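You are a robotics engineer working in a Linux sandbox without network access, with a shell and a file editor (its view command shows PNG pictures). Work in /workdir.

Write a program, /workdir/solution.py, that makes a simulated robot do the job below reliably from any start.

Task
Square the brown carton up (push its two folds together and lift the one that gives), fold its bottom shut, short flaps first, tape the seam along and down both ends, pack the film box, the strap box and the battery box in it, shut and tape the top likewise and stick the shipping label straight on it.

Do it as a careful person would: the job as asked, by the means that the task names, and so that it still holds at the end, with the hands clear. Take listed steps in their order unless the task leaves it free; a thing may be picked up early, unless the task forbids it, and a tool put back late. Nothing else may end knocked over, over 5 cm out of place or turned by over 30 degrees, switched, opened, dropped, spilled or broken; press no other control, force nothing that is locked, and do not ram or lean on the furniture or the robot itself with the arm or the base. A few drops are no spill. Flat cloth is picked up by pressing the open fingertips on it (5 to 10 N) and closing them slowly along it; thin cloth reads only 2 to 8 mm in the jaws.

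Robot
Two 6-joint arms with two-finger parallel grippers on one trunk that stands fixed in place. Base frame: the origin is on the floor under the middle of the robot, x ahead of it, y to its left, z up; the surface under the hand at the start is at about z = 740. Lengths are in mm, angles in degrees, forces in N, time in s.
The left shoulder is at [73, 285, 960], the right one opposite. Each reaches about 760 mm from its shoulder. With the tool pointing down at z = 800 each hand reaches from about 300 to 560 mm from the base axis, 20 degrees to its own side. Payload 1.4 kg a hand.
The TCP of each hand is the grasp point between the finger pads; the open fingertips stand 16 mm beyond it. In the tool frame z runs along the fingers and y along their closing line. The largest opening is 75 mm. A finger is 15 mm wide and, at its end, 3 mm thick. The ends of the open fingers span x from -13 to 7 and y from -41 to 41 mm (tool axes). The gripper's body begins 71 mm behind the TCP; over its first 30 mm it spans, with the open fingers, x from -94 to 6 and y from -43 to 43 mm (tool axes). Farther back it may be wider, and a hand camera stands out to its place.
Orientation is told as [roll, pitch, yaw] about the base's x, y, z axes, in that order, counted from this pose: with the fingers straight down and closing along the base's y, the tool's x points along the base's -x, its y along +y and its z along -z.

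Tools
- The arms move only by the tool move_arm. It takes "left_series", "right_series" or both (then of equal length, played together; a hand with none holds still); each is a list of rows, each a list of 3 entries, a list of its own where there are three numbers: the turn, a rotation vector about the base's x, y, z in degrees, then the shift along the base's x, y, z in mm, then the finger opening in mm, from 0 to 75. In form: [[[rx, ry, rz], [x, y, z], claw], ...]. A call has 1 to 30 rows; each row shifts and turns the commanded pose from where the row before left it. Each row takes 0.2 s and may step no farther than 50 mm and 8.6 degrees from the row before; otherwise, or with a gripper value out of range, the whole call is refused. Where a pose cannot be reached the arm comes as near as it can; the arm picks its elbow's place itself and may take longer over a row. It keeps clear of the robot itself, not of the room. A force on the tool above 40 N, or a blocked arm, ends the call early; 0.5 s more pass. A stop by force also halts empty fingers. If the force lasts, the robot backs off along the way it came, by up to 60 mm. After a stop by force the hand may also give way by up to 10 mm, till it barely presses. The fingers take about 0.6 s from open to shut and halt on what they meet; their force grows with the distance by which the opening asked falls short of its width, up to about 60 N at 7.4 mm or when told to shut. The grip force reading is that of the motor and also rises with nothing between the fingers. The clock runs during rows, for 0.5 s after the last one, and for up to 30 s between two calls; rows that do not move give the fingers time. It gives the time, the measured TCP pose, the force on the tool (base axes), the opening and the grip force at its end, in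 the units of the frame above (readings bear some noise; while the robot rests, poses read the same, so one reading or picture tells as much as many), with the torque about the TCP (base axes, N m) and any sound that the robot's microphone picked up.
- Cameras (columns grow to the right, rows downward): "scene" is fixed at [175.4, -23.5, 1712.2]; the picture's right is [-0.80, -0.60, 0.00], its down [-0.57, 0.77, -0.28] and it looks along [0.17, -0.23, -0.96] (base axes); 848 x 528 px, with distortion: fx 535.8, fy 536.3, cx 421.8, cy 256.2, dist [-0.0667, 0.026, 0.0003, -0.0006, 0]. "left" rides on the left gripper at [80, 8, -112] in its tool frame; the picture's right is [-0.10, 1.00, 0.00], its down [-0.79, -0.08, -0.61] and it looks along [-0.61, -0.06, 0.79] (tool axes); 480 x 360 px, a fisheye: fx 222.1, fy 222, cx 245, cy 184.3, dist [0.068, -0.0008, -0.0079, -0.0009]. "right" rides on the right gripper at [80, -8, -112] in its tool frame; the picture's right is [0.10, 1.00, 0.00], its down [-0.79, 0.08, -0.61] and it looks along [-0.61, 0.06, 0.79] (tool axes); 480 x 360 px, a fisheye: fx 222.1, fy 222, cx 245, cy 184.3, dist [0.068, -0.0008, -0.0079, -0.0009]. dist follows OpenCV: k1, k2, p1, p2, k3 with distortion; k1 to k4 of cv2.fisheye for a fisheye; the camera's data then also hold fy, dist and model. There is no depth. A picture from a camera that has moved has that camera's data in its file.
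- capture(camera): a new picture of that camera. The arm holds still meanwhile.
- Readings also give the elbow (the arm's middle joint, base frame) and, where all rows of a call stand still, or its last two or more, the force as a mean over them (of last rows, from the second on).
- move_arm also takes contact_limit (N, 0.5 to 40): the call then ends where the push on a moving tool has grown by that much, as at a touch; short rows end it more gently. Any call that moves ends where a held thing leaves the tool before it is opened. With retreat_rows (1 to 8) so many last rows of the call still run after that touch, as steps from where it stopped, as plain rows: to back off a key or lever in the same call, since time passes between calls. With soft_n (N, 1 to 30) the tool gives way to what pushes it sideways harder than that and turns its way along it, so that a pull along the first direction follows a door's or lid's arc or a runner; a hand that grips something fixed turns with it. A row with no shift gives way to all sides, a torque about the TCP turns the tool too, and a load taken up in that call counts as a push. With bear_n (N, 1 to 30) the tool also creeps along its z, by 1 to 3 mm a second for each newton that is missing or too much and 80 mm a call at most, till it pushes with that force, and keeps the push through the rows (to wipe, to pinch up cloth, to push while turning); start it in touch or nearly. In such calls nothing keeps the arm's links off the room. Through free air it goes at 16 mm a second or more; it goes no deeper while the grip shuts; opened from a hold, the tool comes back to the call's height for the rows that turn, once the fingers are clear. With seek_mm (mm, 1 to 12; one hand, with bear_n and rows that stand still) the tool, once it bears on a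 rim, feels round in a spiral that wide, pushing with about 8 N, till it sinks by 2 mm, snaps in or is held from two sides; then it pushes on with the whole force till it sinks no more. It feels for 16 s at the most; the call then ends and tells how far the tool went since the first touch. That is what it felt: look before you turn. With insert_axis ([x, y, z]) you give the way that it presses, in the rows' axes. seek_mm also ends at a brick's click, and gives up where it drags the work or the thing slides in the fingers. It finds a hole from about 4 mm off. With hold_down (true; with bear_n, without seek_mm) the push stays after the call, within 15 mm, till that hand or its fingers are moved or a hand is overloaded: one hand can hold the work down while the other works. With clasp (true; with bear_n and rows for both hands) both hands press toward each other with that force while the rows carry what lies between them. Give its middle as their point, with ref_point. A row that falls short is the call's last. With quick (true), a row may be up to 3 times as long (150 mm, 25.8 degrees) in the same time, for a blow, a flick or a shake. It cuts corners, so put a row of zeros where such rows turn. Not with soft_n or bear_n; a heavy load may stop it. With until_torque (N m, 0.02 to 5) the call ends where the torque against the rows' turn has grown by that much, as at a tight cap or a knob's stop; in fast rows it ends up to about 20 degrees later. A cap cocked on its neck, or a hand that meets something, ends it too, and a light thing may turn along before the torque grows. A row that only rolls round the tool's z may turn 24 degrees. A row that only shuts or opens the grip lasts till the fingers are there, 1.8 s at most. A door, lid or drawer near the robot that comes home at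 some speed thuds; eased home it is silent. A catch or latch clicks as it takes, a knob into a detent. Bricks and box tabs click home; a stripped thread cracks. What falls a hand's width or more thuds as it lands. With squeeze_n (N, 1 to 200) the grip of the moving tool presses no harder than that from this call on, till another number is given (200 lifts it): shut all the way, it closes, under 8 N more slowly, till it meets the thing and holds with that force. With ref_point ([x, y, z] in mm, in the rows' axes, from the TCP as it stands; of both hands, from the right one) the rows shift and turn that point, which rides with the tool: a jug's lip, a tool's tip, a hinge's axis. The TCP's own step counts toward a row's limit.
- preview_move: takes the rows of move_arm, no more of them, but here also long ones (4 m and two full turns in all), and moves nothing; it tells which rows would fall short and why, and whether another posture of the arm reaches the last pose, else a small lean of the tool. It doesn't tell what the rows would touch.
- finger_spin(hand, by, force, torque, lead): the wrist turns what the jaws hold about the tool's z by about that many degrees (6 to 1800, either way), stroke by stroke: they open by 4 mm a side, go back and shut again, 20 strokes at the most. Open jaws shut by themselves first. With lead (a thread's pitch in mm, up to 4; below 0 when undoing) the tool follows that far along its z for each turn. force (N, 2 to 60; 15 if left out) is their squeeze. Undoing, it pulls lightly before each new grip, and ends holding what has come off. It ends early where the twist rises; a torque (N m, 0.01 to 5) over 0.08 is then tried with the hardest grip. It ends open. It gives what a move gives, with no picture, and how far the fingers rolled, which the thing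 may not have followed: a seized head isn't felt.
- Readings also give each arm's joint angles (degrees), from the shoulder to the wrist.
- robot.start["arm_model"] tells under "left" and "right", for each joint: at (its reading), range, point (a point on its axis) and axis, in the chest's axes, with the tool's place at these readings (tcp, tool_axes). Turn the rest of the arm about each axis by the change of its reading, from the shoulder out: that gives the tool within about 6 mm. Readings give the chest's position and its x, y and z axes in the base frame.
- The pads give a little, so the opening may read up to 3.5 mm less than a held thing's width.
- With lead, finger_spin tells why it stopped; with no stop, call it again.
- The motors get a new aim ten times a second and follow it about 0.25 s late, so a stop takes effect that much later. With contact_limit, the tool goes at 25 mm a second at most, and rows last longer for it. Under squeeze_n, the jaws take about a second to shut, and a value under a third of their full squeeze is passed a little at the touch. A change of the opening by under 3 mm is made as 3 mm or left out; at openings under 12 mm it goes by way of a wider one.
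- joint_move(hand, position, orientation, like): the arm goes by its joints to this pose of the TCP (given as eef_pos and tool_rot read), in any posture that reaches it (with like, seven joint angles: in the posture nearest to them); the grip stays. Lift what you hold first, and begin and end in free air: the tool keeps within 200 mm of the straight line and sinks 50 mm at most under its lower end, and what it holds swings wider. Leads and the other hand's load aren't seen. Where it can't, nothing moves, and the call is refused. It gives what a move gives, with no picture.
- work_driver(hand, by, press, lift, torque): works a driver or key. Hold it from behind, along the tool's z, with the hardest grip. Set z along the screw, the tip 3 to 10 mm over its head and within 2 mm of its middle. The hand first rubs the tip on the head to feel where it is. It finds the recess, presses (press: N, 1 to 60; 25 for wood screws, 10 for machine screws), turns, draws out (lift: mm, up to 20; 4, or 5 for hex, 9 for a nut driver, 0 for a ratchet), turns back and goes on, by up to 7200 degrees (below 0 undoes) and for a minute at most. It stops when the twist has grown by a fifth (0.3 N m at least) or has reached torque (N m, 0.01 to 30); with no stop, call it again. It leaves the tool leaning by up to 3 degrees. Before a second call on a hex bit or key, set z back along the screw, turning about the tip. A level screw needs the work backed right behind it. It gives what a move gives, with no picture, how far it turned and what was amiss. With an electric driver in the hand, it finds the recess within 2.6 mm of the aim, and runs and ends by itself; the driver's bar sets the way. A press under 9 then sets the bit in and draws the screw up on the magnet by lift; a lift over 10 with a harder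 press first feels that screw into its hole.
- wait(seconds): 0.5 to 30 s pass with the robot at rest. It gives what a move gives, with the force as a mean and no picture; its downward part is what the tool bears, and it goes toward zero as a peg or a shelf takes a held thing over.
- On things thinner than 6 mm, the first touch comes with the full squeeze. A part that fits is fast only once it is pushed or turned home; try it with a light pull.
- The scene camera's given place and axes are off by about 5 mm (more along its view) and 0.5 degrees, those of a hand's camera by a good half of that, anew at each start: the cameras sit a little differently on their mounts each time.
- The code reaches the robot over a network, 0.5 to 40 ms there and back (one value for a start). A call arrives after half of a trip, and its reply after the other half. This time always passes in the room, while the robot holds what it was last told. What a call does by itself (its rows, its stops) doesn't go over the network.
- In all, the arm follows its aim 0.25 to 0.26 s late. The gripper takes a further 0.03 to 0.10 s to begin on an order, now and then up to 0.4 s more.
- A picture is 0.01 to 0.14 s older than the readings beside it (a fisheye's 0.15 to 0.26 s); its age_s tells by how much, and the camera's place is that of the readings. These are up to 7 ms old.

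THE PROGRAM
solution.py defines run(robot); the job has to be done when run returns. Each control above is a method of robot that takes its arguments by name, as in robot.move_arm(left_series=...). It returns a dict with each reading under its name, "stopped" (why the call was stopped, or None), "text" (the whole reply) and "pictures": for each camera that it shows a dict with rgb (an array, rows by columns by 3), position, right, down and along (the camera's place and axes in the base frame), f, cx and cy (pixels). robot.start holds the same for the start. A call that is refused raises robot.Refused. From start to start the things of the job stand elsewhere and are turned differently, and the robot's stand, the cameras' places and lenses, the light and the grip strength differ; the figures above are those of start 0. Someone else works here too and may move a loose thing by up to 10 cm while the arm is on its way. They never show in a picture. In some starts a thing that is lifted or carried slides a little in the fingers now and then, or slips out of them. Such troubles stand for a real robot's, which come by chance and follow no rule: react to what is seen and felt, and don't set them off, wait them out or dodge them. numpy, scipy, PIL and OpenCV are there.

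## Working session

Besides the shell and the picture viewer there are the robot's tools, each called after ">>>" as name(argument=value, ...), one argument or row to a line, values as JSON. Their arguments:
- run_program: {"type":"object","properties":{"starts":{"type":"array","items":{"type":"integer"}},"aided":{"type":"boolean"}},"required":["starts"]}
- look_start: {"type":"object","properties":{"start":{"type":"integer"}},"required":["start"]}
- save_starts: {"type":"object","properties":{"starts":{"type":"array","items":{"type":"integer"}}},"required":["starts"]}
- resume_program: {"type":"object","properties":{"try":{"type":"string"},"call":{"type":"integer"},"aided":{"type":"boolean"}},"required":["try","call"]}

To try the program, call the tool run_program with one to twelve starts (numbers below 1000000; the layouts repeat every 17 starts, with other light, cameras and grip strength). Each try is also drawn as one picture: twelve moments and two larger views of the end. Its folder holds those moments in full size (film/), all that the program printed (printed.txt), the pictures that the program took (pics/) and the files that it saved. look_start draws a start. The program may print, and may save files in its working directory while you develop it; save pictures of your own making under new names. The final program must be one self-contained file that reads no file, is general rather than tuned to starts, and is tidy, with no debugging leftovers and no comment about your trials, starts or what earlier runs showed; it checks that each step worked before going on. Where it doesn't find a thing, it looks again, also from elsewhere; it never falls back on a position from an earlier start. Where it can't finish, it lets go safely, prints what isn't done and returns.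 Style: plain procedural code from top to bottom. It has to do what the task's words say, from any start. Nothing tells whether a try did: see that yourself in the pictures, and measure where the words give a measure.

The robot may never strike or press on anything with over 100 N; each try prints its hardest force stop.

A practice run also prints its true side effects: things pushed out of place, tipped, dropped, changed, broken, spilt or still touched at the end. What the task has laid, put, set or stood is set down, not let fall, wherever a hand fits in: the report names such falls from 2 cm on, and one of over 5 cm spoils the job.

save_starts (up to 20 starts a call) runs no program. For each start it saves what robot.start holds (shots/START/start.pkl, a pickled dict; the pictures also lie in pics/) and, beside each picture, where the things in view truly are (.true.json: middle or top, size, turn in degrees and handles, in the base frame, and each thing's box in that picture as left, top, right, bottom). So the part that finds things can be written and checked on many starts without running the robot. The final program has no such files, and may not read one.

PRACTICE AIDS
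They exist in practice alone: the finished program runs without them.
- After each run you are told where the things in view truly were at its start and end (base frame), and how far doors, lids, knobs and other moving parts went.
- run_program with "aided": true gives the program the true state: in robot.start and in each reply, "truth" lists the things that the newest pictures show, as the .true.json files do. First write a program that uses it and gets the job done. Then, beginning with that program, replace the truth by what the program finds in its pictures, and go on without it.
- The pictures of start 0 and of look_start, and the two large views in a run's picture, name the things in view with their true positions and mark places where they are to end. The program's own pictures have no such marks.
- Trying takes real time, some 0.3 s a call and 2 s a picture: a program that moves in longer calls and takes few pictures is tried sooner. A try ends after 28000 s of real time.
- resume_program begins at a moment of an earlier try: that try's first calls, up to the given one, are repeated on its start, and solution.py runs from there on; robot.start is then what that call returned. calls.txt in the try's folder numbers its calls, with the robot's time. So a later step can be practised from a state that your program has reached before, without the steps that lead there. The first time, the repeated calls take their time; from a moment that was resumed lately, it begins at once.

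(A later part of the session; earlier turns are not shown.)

>>> run_program(
  starts=[228,229,230,231,232,233,234,235,236,237,238,239],
)

```text
start 228: the program ran to its end; ended at 1503 s after 658 calls; force stops 0; side effects: none; picture: runs/116_start228/film.png
truly, at the start (base frame, mm): brown carton middle [391.0, -138.0, 742.0], turned -86.0 degrees; film box middle [529.0, 60.0, 759.0], turned 175.0 degrees; brown carton inside top [346.0, -141.0, 818.0], turned -86.0 degrees; strap box middle [367.0, 78.0, 760.0], turned 55.0 degrees; battery box middle [363.0, 308.0, 755.0], turned 100.0 degrees; shipping label middle [500.0, 229.0, 815.0], turned -72.0 degrees; brown carton front bottom flap middle [302.0, -144.0, 742.0], turned to 0.0 degrees (shut 90.0, open 0.0); brown carton left bottom flap middle [304.0, -109.0, 748.0], turned to 0.0 degrees (shut 90.0, open 0.0); brown carton left wall middle [388.0, -103.0, 748.0], turned to 2.0 degrees (shut 90.0, open 0.0); brown carton back bottom flap middle [313.0, -294.0, 751.0], turned to 0.0 degrees (shut 90.0, open 0.0); brown carton back wall middle [401.0, -288.0, 751.0], turned to 178.0 degrees (shut 90.0, open 0.0); brown carton front top flap middle [480.0, -132.0, 742.0], turned to 0.0 degrees (shut 90.0, open 0.0); brown carton left top flap middle [473.0, -97.0, 748.0], turned to 0.0 degrees (shut 90.0, open 0.0); brown carton back top flap middle [490.0, -281.0, 751.0], turned to 0.0 degrees (shut 90.0, open 0.0); label feeder middle [525.0, 237.0, 777.0], turned -72.0 degrees; red tape gun middle [414.0, -516.0, 769.0], turned 10.0 degrees
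truly, at the end (base frame, mm): brown carton middle [492.0, -174.0, 792.0], turned -87.0 degrees; shipping label middle [455.0, -177.0, 845.0], turned -176.0 degrees
truly, parts that move: brown carton front bottom flap turns from 90 (shut) to 0 (open) degrees: 0 at the start, 0 to 90.3 on the way, 89.9 at the end; brown carton left bottom flap turns from 90 (shut) to 0 (open) degrees: 0 at the start, 0 to 152.9 on the way, 89.7 at the end; brown carton left wall turns from 90 (shut) to 0 (open) degrees: 2 at the start, 2 to 135 on the way, 88.8 at the end; brown carton back bottom flap turns from 90 (shut) to 0 (open) degrees: 0 at the start, -20.1 to 90.1 on the way, 90 at the end; brown carton back wall turns from 90 (shut) to 0 (open) degrees: 178 at the start, 45 to 178 on the way, 91.2 at the end; brown carton front top flap turns from 90 (shut) to 0 (open) degrees: 0 at the start, 0 to 90.3 on the way, 90.2 at the end; brown carton left top flap turns from 90 (shut) to 0 (open) degrees: 0 at the start, 0 to 134.3 on the way, 89.9 at the end; brown carton back top flap turns from 90 (shut) to 0 (open) degrees: 0 at the start, -2.9 to 90.3 on the way, 90 at the end
The carton is packed, taped and labelled.

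start 229: the program ran to its end; ended at 1530 s after 677 calls; force stops 0; side effects: none; picture: runs/116_start229/film.png
truly, at the start (base frame, mm): film box middle [542.0, 49.0, 759.0], turned -7.0 degrees; brown carton inside top [430.0, -156.0, 818.0], turned -91.0 degrees; strap box middle [399.0, 57.0, 760.0], turned -156.0 degrees; battery box middle [361.0, 163.0, 755.0], turned -52.0 degrees; shipping label middle [530.0, 216.0, 815.0], turned -103.0 degrees; brown carton left bottom flap middle [390.0, -121.0, 748.0], turned to 0.0 degrees (shut 90.0, open 0.0); brown carton front bottom flap middle [386.0, -156.0, 742.0], turned to 0.0 degrees (shut 90.0, open 0.0); brown carton left wall middle [475.0, -122.0, 748.0], turned to 2.0 degrees (shut 90.0, open 0.0); brown carton back bottom flap middle [383.0, -305.0, 751.0], turned to 0.0 degrees (shut 90.0, open 0.0); brown carton back wall middle [472.0, -307.0, 751.0], turned to 178.0 degrees (shut 90.0, open 0.0); brown carton left top flap middle [560.0, -124.0, 748.0], turned to 0.0 degrees (shut 90.0, open 0.0); brown carton front top flap middle [563.0, -159.0, 742.0], turned to 0.0 degrees (shut 90.0, open 0.0); brown carton back top flap middle [560.0, -309.0, 751.0], turned to 0.0 degrees (shut 90.0, open 0.0); label feeder middle [555.0, 211.0, 777.0], turned -103.0 degrees; carton leaflet middle [791.0, -201.0, 873.0], turned -89.0 degrees
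truly, at the end (base frame, mm): brown carton middle [521.0, -186.0, 792.0], turned -91.0 degrees; shipping label middle [472.0, -194.0, 845.0], turned 179.0 degrees
truly, parts that move: brown carton left bottom flap turns from 90 (shut) to 0 (open) degrees: 0 at the start, 0 to 154 on the way, 89.7 at the end; brown carton front bottom flap turns from 90 (shut) to 0 (open) degrees: 0 at the start, 0 to 90.3 on the way, 89.9 at the end; brown carton left wall turns from 90 (shut) to 0 (open) degrees: 2 at the start, 2 to 135 on the way, 89 at the end; brown carton back bottom flap turns from 90 (shut) to 0 (open) degrees: 0 at the start, -18.5 to 89.9 on the way, 89.8 at the end; brown carton back wall turns from 90 (shut) to 0 (open) degrees: 178 at the start, 45 to 178 on the way, 91 at the end; brown carton left top flap turns from 90 (shut) to 0 (open) degrees: 0 at the start, 0 to 134.4 on the way, 89.9 at the end; brown carton front top flap turns from 90 (shut) to 0 (open) degrees: 0 at the start, -0.1 to 90.3 on the way, 90.2 at the end; brown carton back top flap turns from 90 (shut) to 0 (open) degrees: 0 at the start, -3.6 to 90 on the way, 89.7 at the end
Trying to pack the second long box: the film box is not in the fingers.
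The carton is packed, taped and labelled.

start 230: the program ran to its end; ended at 1673 s after 743 calls; force stops 0; side effects: none; picture: runs/116_start230/film.png
truly, at the start (base frame, mm): brown carton middle [290.0, -83.0, 742.0], turned -90.0 degrees; film box middle [482.0, 106.0, 759.0], turned 173.0 degrees; brown carton inside top [245.0, -83.0, 818.0], turned -90.0 degrees; strap box middle [348.0, 175.0, 760.0], turned 11.0 degrees; battery box middle [359.0, 276.0, 755.0], turned -166.0 degrees; shipping label middle [459.0, 227.0, 815.0], turned -96.0 degrees; label feeder middle [485.0, 224.0, 777.0], turned -96.0 degrees; brown carton left wall middle [290.0, -48.0, 748.0], turned to 2.0 degrees (shut 90.0, open 0.0); brown carton left bottom flap middle [205.0, -48.0, 748.0], turned to 0.0 degrees (shut 90.0, open 0.0); brown carton front bottom flap middle [201.0, -83.0, 742.0], turned to 0.0 degrees (shut 90.0, open 0.0); brown carton left top flap middle [375.0, -48.0, 748.0], turned to 0.0 degrees (shut 90.0, open 0.0); brown carton front top flap middle [379.0, -83.0, 742.0], turned to 0.0 degrees (shut 90.0, open 0.0); brown carton back wall middle [290.0, -233.0, 751.0], turned to 178.0 degrees (shut 90.0, open 0.0); brown carton back bottom flap middle [202.0, -233.0, 751.0], turned to 0.0 degrees (shut 90.0, open 0.0); brown carton back top flap middle [379.0, -233.0, 751.0], turned to 0.0 degrees (shut 90.0, open 0.0)
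truly, at the end (base frame, mm): brown carton middle [475.0, -184.0, 792.0], turned -87.0 degrees; shipping label middle [431.0, -189.0, 845.0], turned -177.0 degrees
truly, parts that move: brown carton left wall turns from 90 (shut) to 0 (open) degrees: 2 at the start, 2 to 135 on the way, 88.9 at the end; brown carton left bottom flap turns from 90 (shut) to 0 (open) degrees: 0 at the start, 0 to 153.3 on the way, 89.7 at the end; brown carton front bottom flap turns from 90 (shut) to 0 (open) degrees: 0 at the start, -0.3 to 90.3 on the way, 90 at the end; brown carton left top flap turns from 90 (shut) to 0 (open) degrees: 0 at the start, 0 to 134.3 on the way, 89.8 at the end; brown carton front top flap turns from 90 (shut) to 0 (open) degrees: 0 at the start, 0 to 90.3 on the way, 90.1 at the end; brown carton back wall turns from 90 (shut) to 0 (open) degrees: 178 at the start, 45 to 178 on the way, 91.1 at the end; brown carton back bottom flap turns from 90 (shut) to 0 (open) degrees: 0 at the start, -13.1 to 90.2 on the way, 90 at the end; brown carton back top flap turns from 90 (shut) to 0 (open) degrees: 0 at the start, -3.2 to 90.2 on the way, 89.9 at the end
Trying to tape one end of the bottom: the tape gun has slid in the fingers.
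Trying to pack the second long box: an arm was stopped on its way.
The carton is packed, taped and labelled.

start 231: the program ran to its end; ended at 1793 s after 707 calls; force stops 0; side effects: none; picture: runs/116_start231/film.png
truly, at the start (base frame, mm): brown carton middle [546.0, -250.0, 742.0], turned -102.0 degrees; film box middle [609.0, -36.0, 759.0], turned 20.0 degrees; brown carton inside top [502.0, -240.0, 818.0], turned -102.0 degrees; strap box middle [468.0, -23.0, 760.0], turned 150.0 degrees; battery box middle [440.0, 110.0, 755.0], turned 75.0 degrees; shipping label middle [615.0, 176.0, 815.0], turned -117.0 degrees; brown carton front bottom flap middle [459.0, -231.0, 742.0], turned to 0.0 degrees (shut 90.0, open 0.0); brown carton left bottom flap middle [470.0, -198.0, 748.0], turned to 0.0 degrees (shut 90.0, open 0.0); brown carton back bottom flap middle [428.0, -378.0, 751.0], turned to 0.0 degrees (shut 90.0, open 0.0); brown carton left wall middle [553.0, -215.0, 748.0], turned to 2.0 degrees (shut 90.0, open 0.0); brown carton right bottom flap middle [424.0, -413.0, 744.0], turned to -0.0 degrees (shut 90.0, open 0.0); brown carton back wall middle [515.0, -396.0, 751.0], turned to 178.0 degrees (shut 90.0, open 0.0); brown carton left top flap middle [636.0, -233.0, 748.0], turned to 0.0 degrees (shut 90.0, open 0.0); brown carton front top flap middle [633.0, -268.0, 742.0], turned to 0.0 degrees (shut 90.0, open 0.0); brown carton back top flap middle [601.0, -415.0, 751.0], turned to 0.0 degrees (shut 90.0, open 0.0)
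truly, at the end (base frame, mm): brown carton middle [361.0, -265.0, 792.0], turned 129.0 degrees; film box middle [447.0, -207.0, 767.0], turned -50.0 degrees; strap box middle [381.0, -235.0, 767.0], turned 132.0 degrees; battery box middle [399.0, -226.0, 802.0], turned 43.0 degrees; shipping label middle [615.0, 176.0, 815.0], turned -117.0 degrees
truly, parts that move: brown carton front bottom flap turns from 90 (shut) to 0 (open) degrees: 0 at the start, 0 to 90.3 on the way, 89.5 at the end; brown carton left bottom flap turns from 90 (shut) to 0 (open) degrees: 0 at the start, 0 to 154.5 on the way, 89.7 at the end; brown carton back bottom flap turns from 90 (shut) to 0 (open) degrees: 0 at the start, -10.2 to 90.4 on the way, 89.5 at the end; brown carton left wall turns from 90 (shut) to 0 (open) degrees: 2 at the start, 2 to 135 on the way, 90.2 at the end; brown carton right bottom flap turns from 90 (shut) to 0 (open) degrees: -0 at the start, -0 to 159.5 on the way, 89.7 at the end; brown carton back wall turns from 90 (shut) to 0 (open) degrees: 178 at the start, 45 to 178 on the way, 89.8 at the end; brown carton left top flap turns from 90 (shut) to 0 (open) degrees: 0 at the start, 0 to 134.5 on the way, 81.4 at the end; brown carton front top flap turns from 90 (shut) to 0 (open) degrees: 0 at the start, -1.4 to 4.5 on the way, 0.2 at the end
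Trying to tape the other end of the bottom: the tape gun has slid in the fingers.
Trying to fold the far top flap: it jams on the short flaps.
Trying to fold the far top flap: they do not go down far enough.
Trying to fold the far top flap: they do not go down far enough.
Trying to fold the far top flap: they do not go down far enough.
Trying to fold the far top flap: they do not go down far enough.
Trying to fold the far top flap: they do not go down far enough.
Not done: fold the far top flap; fold the near top flap; tape one end of the top; turn the carton crosswise; turn its other end to the tape gun; tape the other end of the top; put the tape gun straight; take the label; lay it on the carton; press it down straight.

start 232: the program ran to its end; ended at 1793 s after 736 calls; force stops 0; side effects: none; picture: runs/116_start232/film.png
truly, at the start (base frame, mm): brown carton middle [438.0, -129.0, 742.0], turned -58.0 degrees; film box middle [347.0, 106.0, 759.0], turned 178.0 degrees; brown carton inside top [400.0, -152.0, 818.0], turned -58.0 degrees; strap box middle [571.0, 90.0, 760.0], turned -21.0 degrees; battery box middle [434.0, 312.0, 755.0], turned 160.0 degrees; shipping label middle [570.0, 236.0, 815.0], turned -67.0 degrees; brown carton left bottom flap middle [348.0, -144.0, 748.0], turned to 0.0 degrees (shut 90.0, open 0.0); brown carton front bottom flap middle [363.0, -176.0, 742.0], turned to 0.0 degrees (shut 90.0, open 0.0); brown carton left wall middle [420.0, -99.0, 748.0], turned to 2.0 degrees (shut 90.0, open 0.0); brown carton back bottom flap middle [442.0, -303.0, 751.0], turned to 0.0 degrees (shut 90.0, open 0.0); brown carton back wall middle [518.0, -256.0, 751.0], turned to 178.0 degrees (shut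 90.0, open 0.0); brown carton left top flap middle [492.0, -54.0, 748.0], turned to 0.0 degrees (shut 90.0, open 0.0); brown carton front top flap middle [514.0, -82.0, 742.0], turned to 0.0 degrees (shut 90.0, open 0.0); brown carton back top flap middle [593.0, -209.0, 751.0], turned to 0.0 degrees (shut 90.0, open 0.0); red tape gun middle [464.0, -516.0, 769.0], turned 10.0 degrees
truly, at the end (base frame, mm): brown carton middle [494.0, -174.0, 792.0], turned -88.0 degrees; shipping label middle [450.0, -179.0, 845.0], turned -177.0 degrees
truly, parts that move: brown carton left bottom flap turns from 90 (shut) to 0 (open) degrees: 0 at the start, 0 to 155.1 on the way, 89.7 at the end; brown carton front bottom flap turns from 90 (shut) to 0 (open) degrees: 0 at the start, -1.5 to 90.3 on the way, 90 at the end; brown carton left wall turns from 90 (shut) to 0 (open) degrees: 2 at the start, 2 to 135 on the way, 90.5 at the end; brown carton back bottom flap turns from 90 (shut) to 0 (open) degrees: 0 at the start, -11.1 to 90.1 on the way, 90 at the end; brown carton back wall turns from 90 (shut) to 0 (open) degrees: 178 at the start, 45 to 178 on the way, 89.5 at the end; brown carton left top flap turns from 90 (shut) to 0 (open) degrees: 0 at the start, 0 to 160.4 on the way, 97.1 at the end; brown carton front top flap turns from 90 (shut) to 0 (open) degrees: 0 at the start, -1.4 to 90.3 on the way, 90.2 at the end; brown carton back top flap turns from 90 (shut) to 0 (open) degrees: 0 at the start, -3.6 to 89.9 on the way, 89.6 at the end
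Trying to pack the battery box: the battery box is not in the fingers.
Trying to fold the short top flaps: they do not go down far enough.
Trying to fold the short top flaps: they do not go down far enough.
Trying to fold the short top flaps: they do not go down far enough.
Trying to fold the short top flaps: they do not go down far enough.
The carton is packed, taped and labelled.

start 233: the program ran to its end; ended at 1482 s after 656 calls; force stops 0; side effects: none; picture: runs/116_start233/film.png
truly, at the start (base frame, mm): brown carton middle [387.0, -297.0, 742.0], turned -107.0 degrees; film box middle [430.0, -77.0, 759.0], turned -96.0 degrees; brown carton inside top [345.0, -283.0, 818.0], turned -107.0 degrees; strap box middle [286.0, -63.0, 760.0], turned 106.0 degrees; battery box middle [329.0, 142.0, 755.0], turned -158.0 degrees; shipping label middle [528.0, 49.0, 815.0], turned -89.0 degrees; brown carton left bottom flap middle [317.0, -238.0, 748.0], turned to 0.0 degrees (shut 90.0, open 0.0); brown carton front bottom flap middle [302.0, -270.0, 742.0], turned to 0.0 degrees (shut 90.0, open 0.0); brown carton left wall middle [398.0, -263.0, 748.0], turned to 2.0 degrees (shut 90.0, open 0.0); brown carton back bottom flap middle [258.0, -413.0, 751.0], turned to 0.0 degrees (shut 90.0, open 0.0); brown carton back wall middle [343.0, -440.0, 751.0], turned to 178.0 degrees (shut 90.0, open 0.0); brown carton left top flap middle [479.0, -288.0, 748.0], turned to 0.0 degrees (shut 90.0, open 0.0); brown carton front top flap middle [472.0, -323.0, 742.0], turned to 0.0 degrees (shut 90.0, open 0.0); brown carton back top flap middle [427.0, -466.0, 751.0], turned to 0.0 degrees (shut 90.0, open 0.0); label feeder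 middle [554.0, 50.0, 777.0], turned -89.0 degrees; carton leaflet middle [713.0, -293.0, 873.0], turned -85.0 degrees
truly, at the end (base frame, mm): brown carton middle [500.0, -188.0, 792.0], turned -91.0 degrees; shipping label middle [459.0, -190.0, 845.0], turned -180.0 degrees
truly, parts that move: brown carton left bottom flap turns from 90 (shut) to 0 (open) degrees: 0 at the start, 0 to 156.9 on the way, 89.7 at the end; brown carton front bottom flap turns from 90 (shut) to 0 (open) degrees: 0 at the start, 0 to 90.3 on the way, 89.8 at the end; brown carton left wall turns from 90 (shut) to 0 (open) degrees: 2 at the start, 2 to 135 on the way, 88.9 at the end; brown carton back bottom flap turns from 90 (shut) to 0 (open) degrees: 0 at the start, -23.3 to 89.9 on the way, 89.9 at the end; brown carton back wall turns from 90 (shut) to 0 (open) degrees: 178 at the start, 45 to 178 on the way, 91.1 at the end; brown carton left top flap turns from 90 (shut) to 0 (open) degrees: 0 at the start, 0 to 134.5 on the way, 89.9 at the end; brown carton front top flap turns from 90 (shut) to 0 (open) degrees: 0 at the start, 0 to 90.3 on the way, 90.2 at the end; brown carton back top flap turns from 90 (shut) to 0 (open) degrees: 0 at the start, -6.2 to 90 on the way, 89.6 at the end
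The carton is packed, taped and labelled.

start 234: the program ran to its end; ended at 1570 s after 695 calls; force stops 0; side effects: none; picture: runs/116_start234/film.png
truly, at the start (base frame, mm): brown carton middle [575.0, -266.0, 742.0], turned -114.0 degrees; film box middle [681.0, -52.0, 759.0], turned -22.0 degrees; brown carton inside top [534.0, -248.0, 818.0], turned -114.0 degrees; strap box middle [413.0, -71.0, 760.0], turned -21.0 degrees; battery box middle [387.0, 47.0, 755.0], turned 114.0 degrees; shipping label middle [513.0, 119.0, 815.0], turned -69.0 degrees; brown carton back bottom flap middle [434.0, -368.0, 751.0], turned to 0.0 degrees (shut 90.0, open 0.0); brown carton right bottom flap middle [423.0, -402.0, 744.0], turned to -0.0 degrees (shut 90.0, open 0.0); brown carton front bottom flap middle [494.0, -231.0, 742.0], turned to 0.0 degrees (shut 90.0, open 0.0); brown carton left bottom flap middle [511.0, -200.0, 748.0], turned to 0.0 degrees (shut 90.0, open 0.0); brown carton back wall middle [515.0, -403.0, 751.0], turned to 178.0 degrees (shut 90.0, open 0.0); brown carton left wall middle [589.0, -234.0, 748.0], turned to 2.0 degrees (shut 90.0, open 0.0); label feeder middle [537.0, 128.0, 777.0], turned -69.0 degrees; brown carton back top flap middle [596.0, -439.0, 751.0], turned to 0.0 degrees (shut 90.0, open 0.0); brown carton front top flap middle [656.0, -302.0, 742.0], turned to 0.0 degrees (shut 90.0, open 0.0); brown carton left top flap middle [667.0, -268.0, 748.0], turned to 0.0 degrees (shut 90.0, open 0.0)
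truly, at the end (base frame, mm): brown carton middle [500.0, -185.0, 792.0], turned -87.0 degrees; shipping label middle [457.0, -192.0, 845.0], turned -176.0 degrees
truly, parts that move: brown carton back bottom flap turns from 90 (shut) to 0 (open) degrees: 0 at the start, -14.2 to 90 on the way, 90 at the end; brown carton right bottom flap turns from 90 (shut) to 0 (open) degrees: -0 at the start, -0.1 to 158.3 on the way, 89.7 at the end; brown carton front bottom flap turns from 90 (shut) to 0 (open) degrees: 0 at the start, 0 to 90.3 on the way, 90 at the end; brown carton left bottom flap turns from 90 (shut) to 0 (open) degrees: 0 at the start, 0 to 156.2 on the way, 89.7 at the end; brown carton back wall turns from 90 (shut) to 0 (open) degrees: 178 at the start, 45 to 178 on the way, 91.1 at the end; brown carton left wall turns from 90 (shut) to 0 (open) degrees: 2 at the start, 2 to 135 on the way, 88.9 at the end; brown carton back top flap turns from 90 (shut) to 0 (open) degrees: 0 at the start, -4.8 to 90.3 on the way, 90 at the end; brown carton front top flap turns from 90 (shut) to 0 (open) degrees: 0 at the start, -0.3 to 90.3 on the way, 90.2 at the end
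Trying to tape the other end of the top: the tape does not stick on the wall.
The carton is packed, taped and labelled.

start 235: the program ran to its end; ended at 1467 s after 657 calls; force stops 0; side effects: none; picture: runs/116_start235/film.png
truly, at the start (base frame, mm): brown carton middle [274.0, -119.0, 742.0], turned -89.0 degrees; film box middle [427.0, 43.0, 759.0], turned -26.0 degrees; brown carton inside top [229.0, -120.0, 818.0], turned -89.0 degrees; strap box middle [277.0, 97.0, 760.0], turned -101.0 degrees; battery box middle [266.0, 263.0, 755.0], turned 172.0 degrees; shipping label middle [428.0, 264.0, 815.0], turned -116.0 degrees; brown carton front top flap middle [363.0, -117.0, 742.0], turned to 0.0 degrees (shut 90.0, open 0.0); brown carton left top flap middle [358.0, -82.0, 748.0], turned to 0.0 degrees (shut 90.0, open 0.0); brown carton back top flap middle [367.0, -267.0, 751.0], turned to 0.0 degrees (shut 90.0, open 0.0); brown carton left wall middle [273.0, -84.0, 748.0], turned to 2.0 degrees (shut 90.0, open 0.0); brown carton back wall middle [278.0, -269.0, 751.0], turned to 178.0 degrees (shut 90.0, open 0.0); brown carton front bottom flap middle [185.0, -121.0, 742.0], turned to 0.0 degrees (shut 90.0, open 0.0); brown carton left bottom flap middle [188.0, -86.0, 748.0], turned to 0.0 degrees (shut 90.0, open 0.0); brown carton back bottom flap middle [189.0, -271.0, 751.0], turned to 0.0 degrees (shut 90.0, open 0.0); label feeder middle [451.0, 252.0, 777.0], turned -116.0 degrees; carton leaflet middle [663.0, -126.0, 873.0], turned -102.0 degrees
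truly, at the end (base frame, mm): brown carton middle [458.0, -181.0, 792.0], turned -86.0 degrees; shipping label middle [414.0, -182.0, 845.0], turned -176.0 degrees
truly, parts that move: brown carton front top flap turns from 90 (shut) to 0 (open) degrees: 0 at the start, -0.5 to 90.3 on the way, 90.2 at the end; brown carton left top flap turns from 90 (shut) to 0 (open) degrees: 0 at the start, 0 to 134.4 on the way, 89.8 at the end; brown carton back top flap turns from 90 (shut) to 0 (open) degrees: 0 at the start, -4.6 to 90 on the way, 89.7 at the end; brown carton left wall turns from 90 (shut) to 0 (open) degrees: 2 at the start, 2 to 135 on the way, 89 at the end; brown carton back wall turns from 90 (shut) to 0 (open) degrees: 178 at the start, 45 to 178 on the way, 91 at the end; brown carton front bottom flap turns from 90 (shut) to 0 (open) degrees: 0 at the start, 0 to 90.3 on the way, 90 at the end; brown carton left bottom flap turns from 90 (shut) to 0 (open) degrees: 0 at the start, 0 to 155.4 on the way, 89.7 at the end; brown carton back bottom flap turns from 90 (shut) to 0 (open) degrees: 0 at the start, -19.2 to 90 on the way, 90 at the end
Trying to pack the battery box: the battery box has moved.
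The carton is packed, taped and labelled.

start 236: the program ran to its end; ended at 1637 s after 732 calls; force stops 0; side effects: none; picture: runs/116_start236/film.png
truly, at the start (base frame, mm): film box middle [684.0, 59.0, 759.0], turned 25.0 degrees; brown carton inside top [466.0, -91.0, 818.0], turned -99.0 degrees; strap box middle [438.0, 132.0, 760.0], turned -30.0 degrees; battery box middle [488.0, 291.0, 755.0], turned -56.0 degrees; shipping label middle [651.0, 192.0, 815.0], turned -80.0 degrees; brown carton front bottom flap middle [422.0, -84.0, 742.0], turned to 0.0 degrees (shut 90.0, open 0.0); brown carton back bottom flap middle [398.0, -232.0, 751.0], turned to 0.0 degrees (shut 90.0, open 0.0); brown carton left bottom flap middle [432.0, -50.0, 748.0], turned to 0.0 degrees (shut 90.0, open 0.0); brown carton left wall middle [516.0, -64.0, 748.0], turned to 2.0 degrees (shut 90.0, open 0.0); brown carton back wall middle [486.0, -246.0, 751.0], turned to 178.0 degrees (shut 90.0, open 0.0); brown carton front top flap middle [598.0, -113.0, 742.0], turned to 0.0 degrees (shut 90.0, open 0.0); brown carton left top flap middle [599.0, -77.0, 748.0], turned to 0.0 degrees (shut 90.0, open 0.0); brown carton back top flap middle [574.0, -261.0, 751.0], turned to 0.0 degrees (shut 90.0, open 0.0)
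truly, at the end (base frame, mm): brown carton middle [515.0, -180.0, 792.0], turned -88.0 degrees; shipping label middle [471.0, -186.0, 845.0], turned -179.0 degrees
truly, parts that move: brown carton front bottom flap turns from 90 (shut) to 0 (open) degrees: 0 at the start, -0.3 to 90.3 on the way, 90 at the end; brown carton back bottom flap turns from 90 (shut) to 0 (open) degrees: 0 at the start, -18.7 to 90.2 on the way, 89.9 at the end; brown carton left bottom flap turns from 90 (shut) to 0 (open) degrees: 0 at the start, 0 to 156.3 on the way, 89.7 at the end; brown carton left wall turns from 90 (shut) to 0 (open) degrees: 2 at the start, 2 to 135 on the way, 88.9 at the end; brown carton back wall turns from 90 (shut) to 0 (open) degrees: 178 at the start, 45 to 178 on the way, 91.1 at the end; brown carton front top flap turns from 90 (shut) to 0 (open) degrees: 0 at the start, -0.9 to 90.3 on the way, 90.2 at the end; brown carton left top flap turns from 90 (shut) to 0 (open) degrees: 0 at the start, 0 to 134.3 on the way, 89.9 at the end; brown carton back top flap turns from 90 (shut) to 0 (open) degrees: 0 at the start, -2.7 to 90.3 on the way, 90.1 at the end
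Trying to pack the second long box: an arm was stopped on its way.
Trying to pack the second long box: an arm was stopped on its way.
The carton is packed, taped and labelled.

start 237: the program ran to its end; ended at 1455 s after 635 calls; force stops 0; side effects: none; picture: runs/116_start237/film.png
truly, at the start (base frame, mm): brown carton middle [392.0, -61.0, 742.0], turned -90.0 degrees; film box middle [590.0, 92.0, 759.0], turned 1.0 degrees; brown carton inside top [348.0, -61.0, 818.0], turned -90.0 degrees; strap box middle [390.0, 106.0, 760.0], turned -8.0 degrees; battery box middle [395.0, 232.0, 755.0], turned 62.0 degrees; shipping label middle [540.0, 213.0, 815.0], turned -56.0 degrees; brown carton back bottom flap middle [304.0, -211.0, 751.0], turned to 0.0 degrees (shut 90.0, open 0.0); brown carton front bottom flap middle [303.0, -62.0, 742.0], turned to 0.0 degrees (shut 90.0, open 0.0); brown carton left bottom flap middle [307.0, -26.0, 748.0], turned to 0.0 degrees (shut 90.0, open 0.0); brown carton back wall middle [393.0, -211.0, 751.0], turned to 178.0 degrees (shut 90.0, open 0.0); brown carton left wall middle [392.0, -26.0, 748.0], turned to 2.0 degrees (shut 90.0, open 0.0); brown carton back top flap middle [482.0, -211.0, 751.0], turned to 0.0 degrees (shut 90.0, open 0.0); brown carton front top flap middle [481.0, -61.0, 742.0], turned to 0.0 degrees (shut 90.0, open 0.0); brown carton left top flap middle [477.0, -26.0, 748.0], turned to 0.0 degrees (shut 90.0, open 0.0); label feeder middle [562.0, 227.0, 777.0], turned -56.0 degrees
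truly, at the end (base frame, mm): brown carton middle [511.0, -188.0, 792.0], turned -90.0 degrees; shipping label middle [470.0, -196.0, 845.0], turned -180.0 degrees
truly, parts that move: brown carton back bottom flap turns from 90 (shut) to 0 (open) degrees: 0 at the start, -16.6 to 90.3 on the way, 90 at the end; brown carton front bottom flap turns from 90 (shut) to 0 (open) degrees: 0 at the start, -1.5 to 90.3 on the way, 90 at the end; brown carton left bottom flap turns from 90 (shut) to 0 (open) degrees: 0 at the start, 0 to 154.8 on the way, 89.7 at the end; brown carton back wall turns from 90 (shut) to 0 (open) degrees: 178 at the start, 45 to 178 on the way, 91.1 at the end; brown carton left wall turns from 90 (shut) to 0 (open) degrees: 2 at the start, 2 to 135 on the way, 88.9 at the end; brown carton back top flap turns from 90 (shut) to 0 (open) degrees: 0 at the start, -3.6 to 90.3 on the way, 90 at the end; brown carton front top flap turns from 90 (shut) to 0 (open) degrees: 0 at the start, 0 to 90.3 on the way, 90.2 at the end; brown carton left top flap turns from 90 (shut) to 0 (open) degrees: 0 at the start, 0 to 134.4 on the way, 89.9 at the end
The carton is packed, taped and labelled.

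start 238: the program ran to its end; ended at 1481 s after 664 calls; force stops 0; side effects: none; picture: runs/116_start238/film.png
truly, at the start (base frame, mm): brown carton middle [317.0, -256.0, 742.0], turned -65.0 degrees; film box middle [485.0, -88.0, 759.0], turned 177.0 degrees; brown carton inside top [276.0, -274.0, 818.0], turned -65.0 degrees; strap box middle [314.0, -70.0, 760.0], turned 33.0 degrees; battery box middle [304.0, 76.0, 755.0], turned 45.0 degrees; shipping label middle [493.0, 83.0, 815.0], turned -116.0 degrees; brown carton front bottom flap middle [236.0, -293.0, 742.0], turned to 0.0 degrees (shut 90.0, open 0.0); brown carton left bottom flap middle [225.0, -259.0, 748.0], turned to 0.0 degrees (shut 90.0, open 0.0); brown carton left wall middle [302.0, -224.0, 748.0], turned to 2.0 degrees (shut 90.0, open 0.0); brown carton back bottom flap middle [298.0, -429.0, 751.0], turned to 0.0 degrees (shut 90.0, open 0.0); brown carton back wall middle [379.0, -392.0, 751.0], turned to 178.0 degrees (shut 90.0, open 0.0); brown carton front top flap middle [398.0, -219.0, 742.0], turned to 0.0 degrees (shut 90.0, open 0.0); brown carton left top flap middle [380.0, -189.0, 748.0], turned to 0.0 degrees (shut 90.0, open 0.0); brown carton back top flap middle [460.0, -355.0, 751.0], turned to 0.0 degrees (shut 90.0, open 0.0); red tape gun middle [364.0, -666.0, 769.0], turned 10.0 degrees; label feeder middle [516.0, 72.0, 777.0], turned -116.0 degrees
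truly, at the end (base frame, mm): brown carton middle [479.0, -223.0, 792.0], turned -89.0 degrees; shipping label middle [435.0, -223.0, 845.0], turned -179.0 degrees
truly, parts that move: brown carton front bottom flap turns from 90 (shut) to 0 (open) degrees: 0 at the start, 0 to 90.4 on the way, 90 at the end; brown carton left bottom flap turns from 90 (shut) to 0 (open) degrees: 0 at the start, 0 to 159.8 on the way, 89.7 at the end; brown carton left wall turns from 90 (shut) to 0 (open) degrees: 2 at the start, 2 to 135 on the way, 89.1 at the end; brown carton back bottom flap turns from 90 (shut) to 0 (open) degrees: 0 at the start, -25.9 to 90.1 on the way, 90 at the end; brown carton back wall turns from 90 (shut) to 0 (open) degrees: 178 at the start, 45 to 178 on the way, 90.9 at the end; brown carton front top flap turns from 90 (shut) to 0 (open) degrees: 0 at the start, -0.4 to 90.3 on the way, 90.1 at the end; brown carton left top flap turns from 90 (shut) to 0 (open) degrees: 0 at the start, 0 to 134.3 on the way, 89.8 at the end; brown carton back top flap turns from 90 (shut) to 0 (open) degrees: 0 at the start, -4.6 to 89.9 on the way, 89.7 at the end
Trying to turn its other end to the tape gun: it has not turned.
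The carton is packed, taped and labelled.

start 239: the program ran to its end; ended at 1499 s after 660 calls; force stops 0; side effects: none; picture: runs/116_start239/film.png
truly, at the start (base frame, mm): film box middle [607.0, -103.0, 759.0], turned -176.0 degrees; brown carton inside top [447.0, -258.0, 818.0], turned -110.0 degrees; strap box middle [463.0, -73.0, 760.0], turned 5.0 degrees; battery box middle [518.0, 119.0, 755.0], turned 5.0 degrees; shipping label middle [705.0, 29.0, 815.0], turned -98.0 degrees; brown carton back bottom flap middle [355.0, -384.0, 751.0], turned to 0.0 degrees (shut 90.0, open 0.0); brown carton front bottom flap middle [406.0, -243.0, 742.0], turned to 0.0 degrees (shut 90.0, open 0.0); brown carton right bottom flap middle [347.0, -418.0, 744.0], turned to -0.0 degrees (shut 90.0, open 0.0); brown carton left bottom flap middle [421.0, -211.0, 748.0], turned to 0.0 degrees (shut 90.0, open 0.0); brown carton back wall middle [439.0, -414.0, 751.0], turned to 178.0 degrees (shut 90.0, open 0.0); brown carton left wall middle [501.0, -240.0, 748.0], turned to 2.0 degrees (shut 90.0, open 0.0); brown carton back top flap middle [522.0, -444.0, 751.0], turned to 0.0 degrees (shut 90.0, open 0.0); brown carton front top flap middle [573.0, -303.0, 742.0], turned to 0.0 degrees (shut 90.0, open 0.0); brown carton left top flap middle [581.0, -269.0, 748.0], turned to 0.0 degrees (shut 90.0, open 0.0); red tape gun middle [514.0, -666.0, 769.0], turned 10.0 degrees
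truly, at the end (base frame, mm): brown carton middle [503.0, -176.0, 792.0], turned -86.0 degrees; shipping label middle [461.0, -177.0, 845.0], turned -176.0 degrees
truly, parts that move: brown carton back bottom flap turns from 90 (shut) to 0 (open) degrees: 0 at the start, -22.2 to 90 on the way, 89.9 at the end; brown carton front bottom flap turns from 90 (shut) to 0 (open) degrees: 0 at the start, 0 to 90.4 on the way, 89.8 at the end; brown carton right bottom flap turns from 90 (shut) to 0 (open) degrees: -0 at the start, -0.5 to 159.6 on the way, 89.7 at the end; brown carton left bottom flap turns from 90 (shut) to 0 (open) degrees: 0 at the start, 0 to 157.8 on the way, 89.7 at the end; brown carton back wall turns from 90 (shut) to 0 (open) degrees: 178 at the start, 45 to 178 on the way, 91.1 at the end; brown carton left wall turns from 90 (shut) to 0 (open) degrees: 2 at the start, 2 to 135 on the way, 88.9 at the end; brown carton back top flap turns from 90 (shut) to 0 (open) degrees: 0 at the start, -4.4 to 90 on the way, 89.6 at the end; brown carton front top flap turns from 90 (shut) to 0 (open) degrees: 0 at the start, -0.5 to 90.3 on the way, 90.2 at the end
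The carton is packed, taped and labelled.
```

```bash
cd /workdir; ls; ls runs | tail -20; wc -l solution.py w/job.py w/core.py w/see.py; cmp solution.py w/sol_v9.py && echo same
```

```text
pics
runs
shots
solution.py
start0
w
113_start222
113_start223
113_start224
113_start225
113_start226
113_start227
114_start227
115_start218
116_start228
116_start229
116_start230
116_start231
116_start232
116_start233
116_start234
116_start235
116_start236
116_start237
116_start238
116_start239
  1875 solution.py
  1257 w/job.py
   366 w/core.py
   314 w/see.py
  3812 total
same
```

```bash
cd /workdir/runs; ls -d 116*; ls 116_start231 | head -20; cat 116_start231/printed.txt | cut -c1-200 | tail -40; echo ----; cat 116_start232/printed.txt | cut -c1-200 | tail -50
```

```text
116_start228
116_start229
116_start230
116_start231
116_start232
116_start233
116_start234
116_start235
116_start236
116_start237
116_start238
116_start239
calls.txt
film
film.png
pics
printed.txt
solution.py
Trying to tape the other end of the bottom: the tape gun has slid in the fingers.
Trying to fold the far top flap: it jams on the short flaps.
Trying to fold the far top flap: they do not go down far enough.
Trying to fold the far top flap: they do not go down far enough.
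Trying to fold the far top flap: they do not go down far enough.
Trying to fold the far top flap: they do not go down far enough.
Trying to fold the far top flap: they do not go down far enough.
Not done: fold the far top flap; fold the near top flap; tape one end of the top; turn the carton crosswise; turn its other end to the tape gun; tape the other end of the top; put the tape gun straigh
----
Trying to pack the battery box: the battery box is not in the fingers.
Trying to fold the short top flaps: they do not go down far enough.
Trying to fold the short top flaps: they do not go down far enough.
Trying to fold the short top flaps: they do not go down far enough.
Trying to fold the short top flaps: they do not go down far enough.
The carton is packed, taped and labelled.
```

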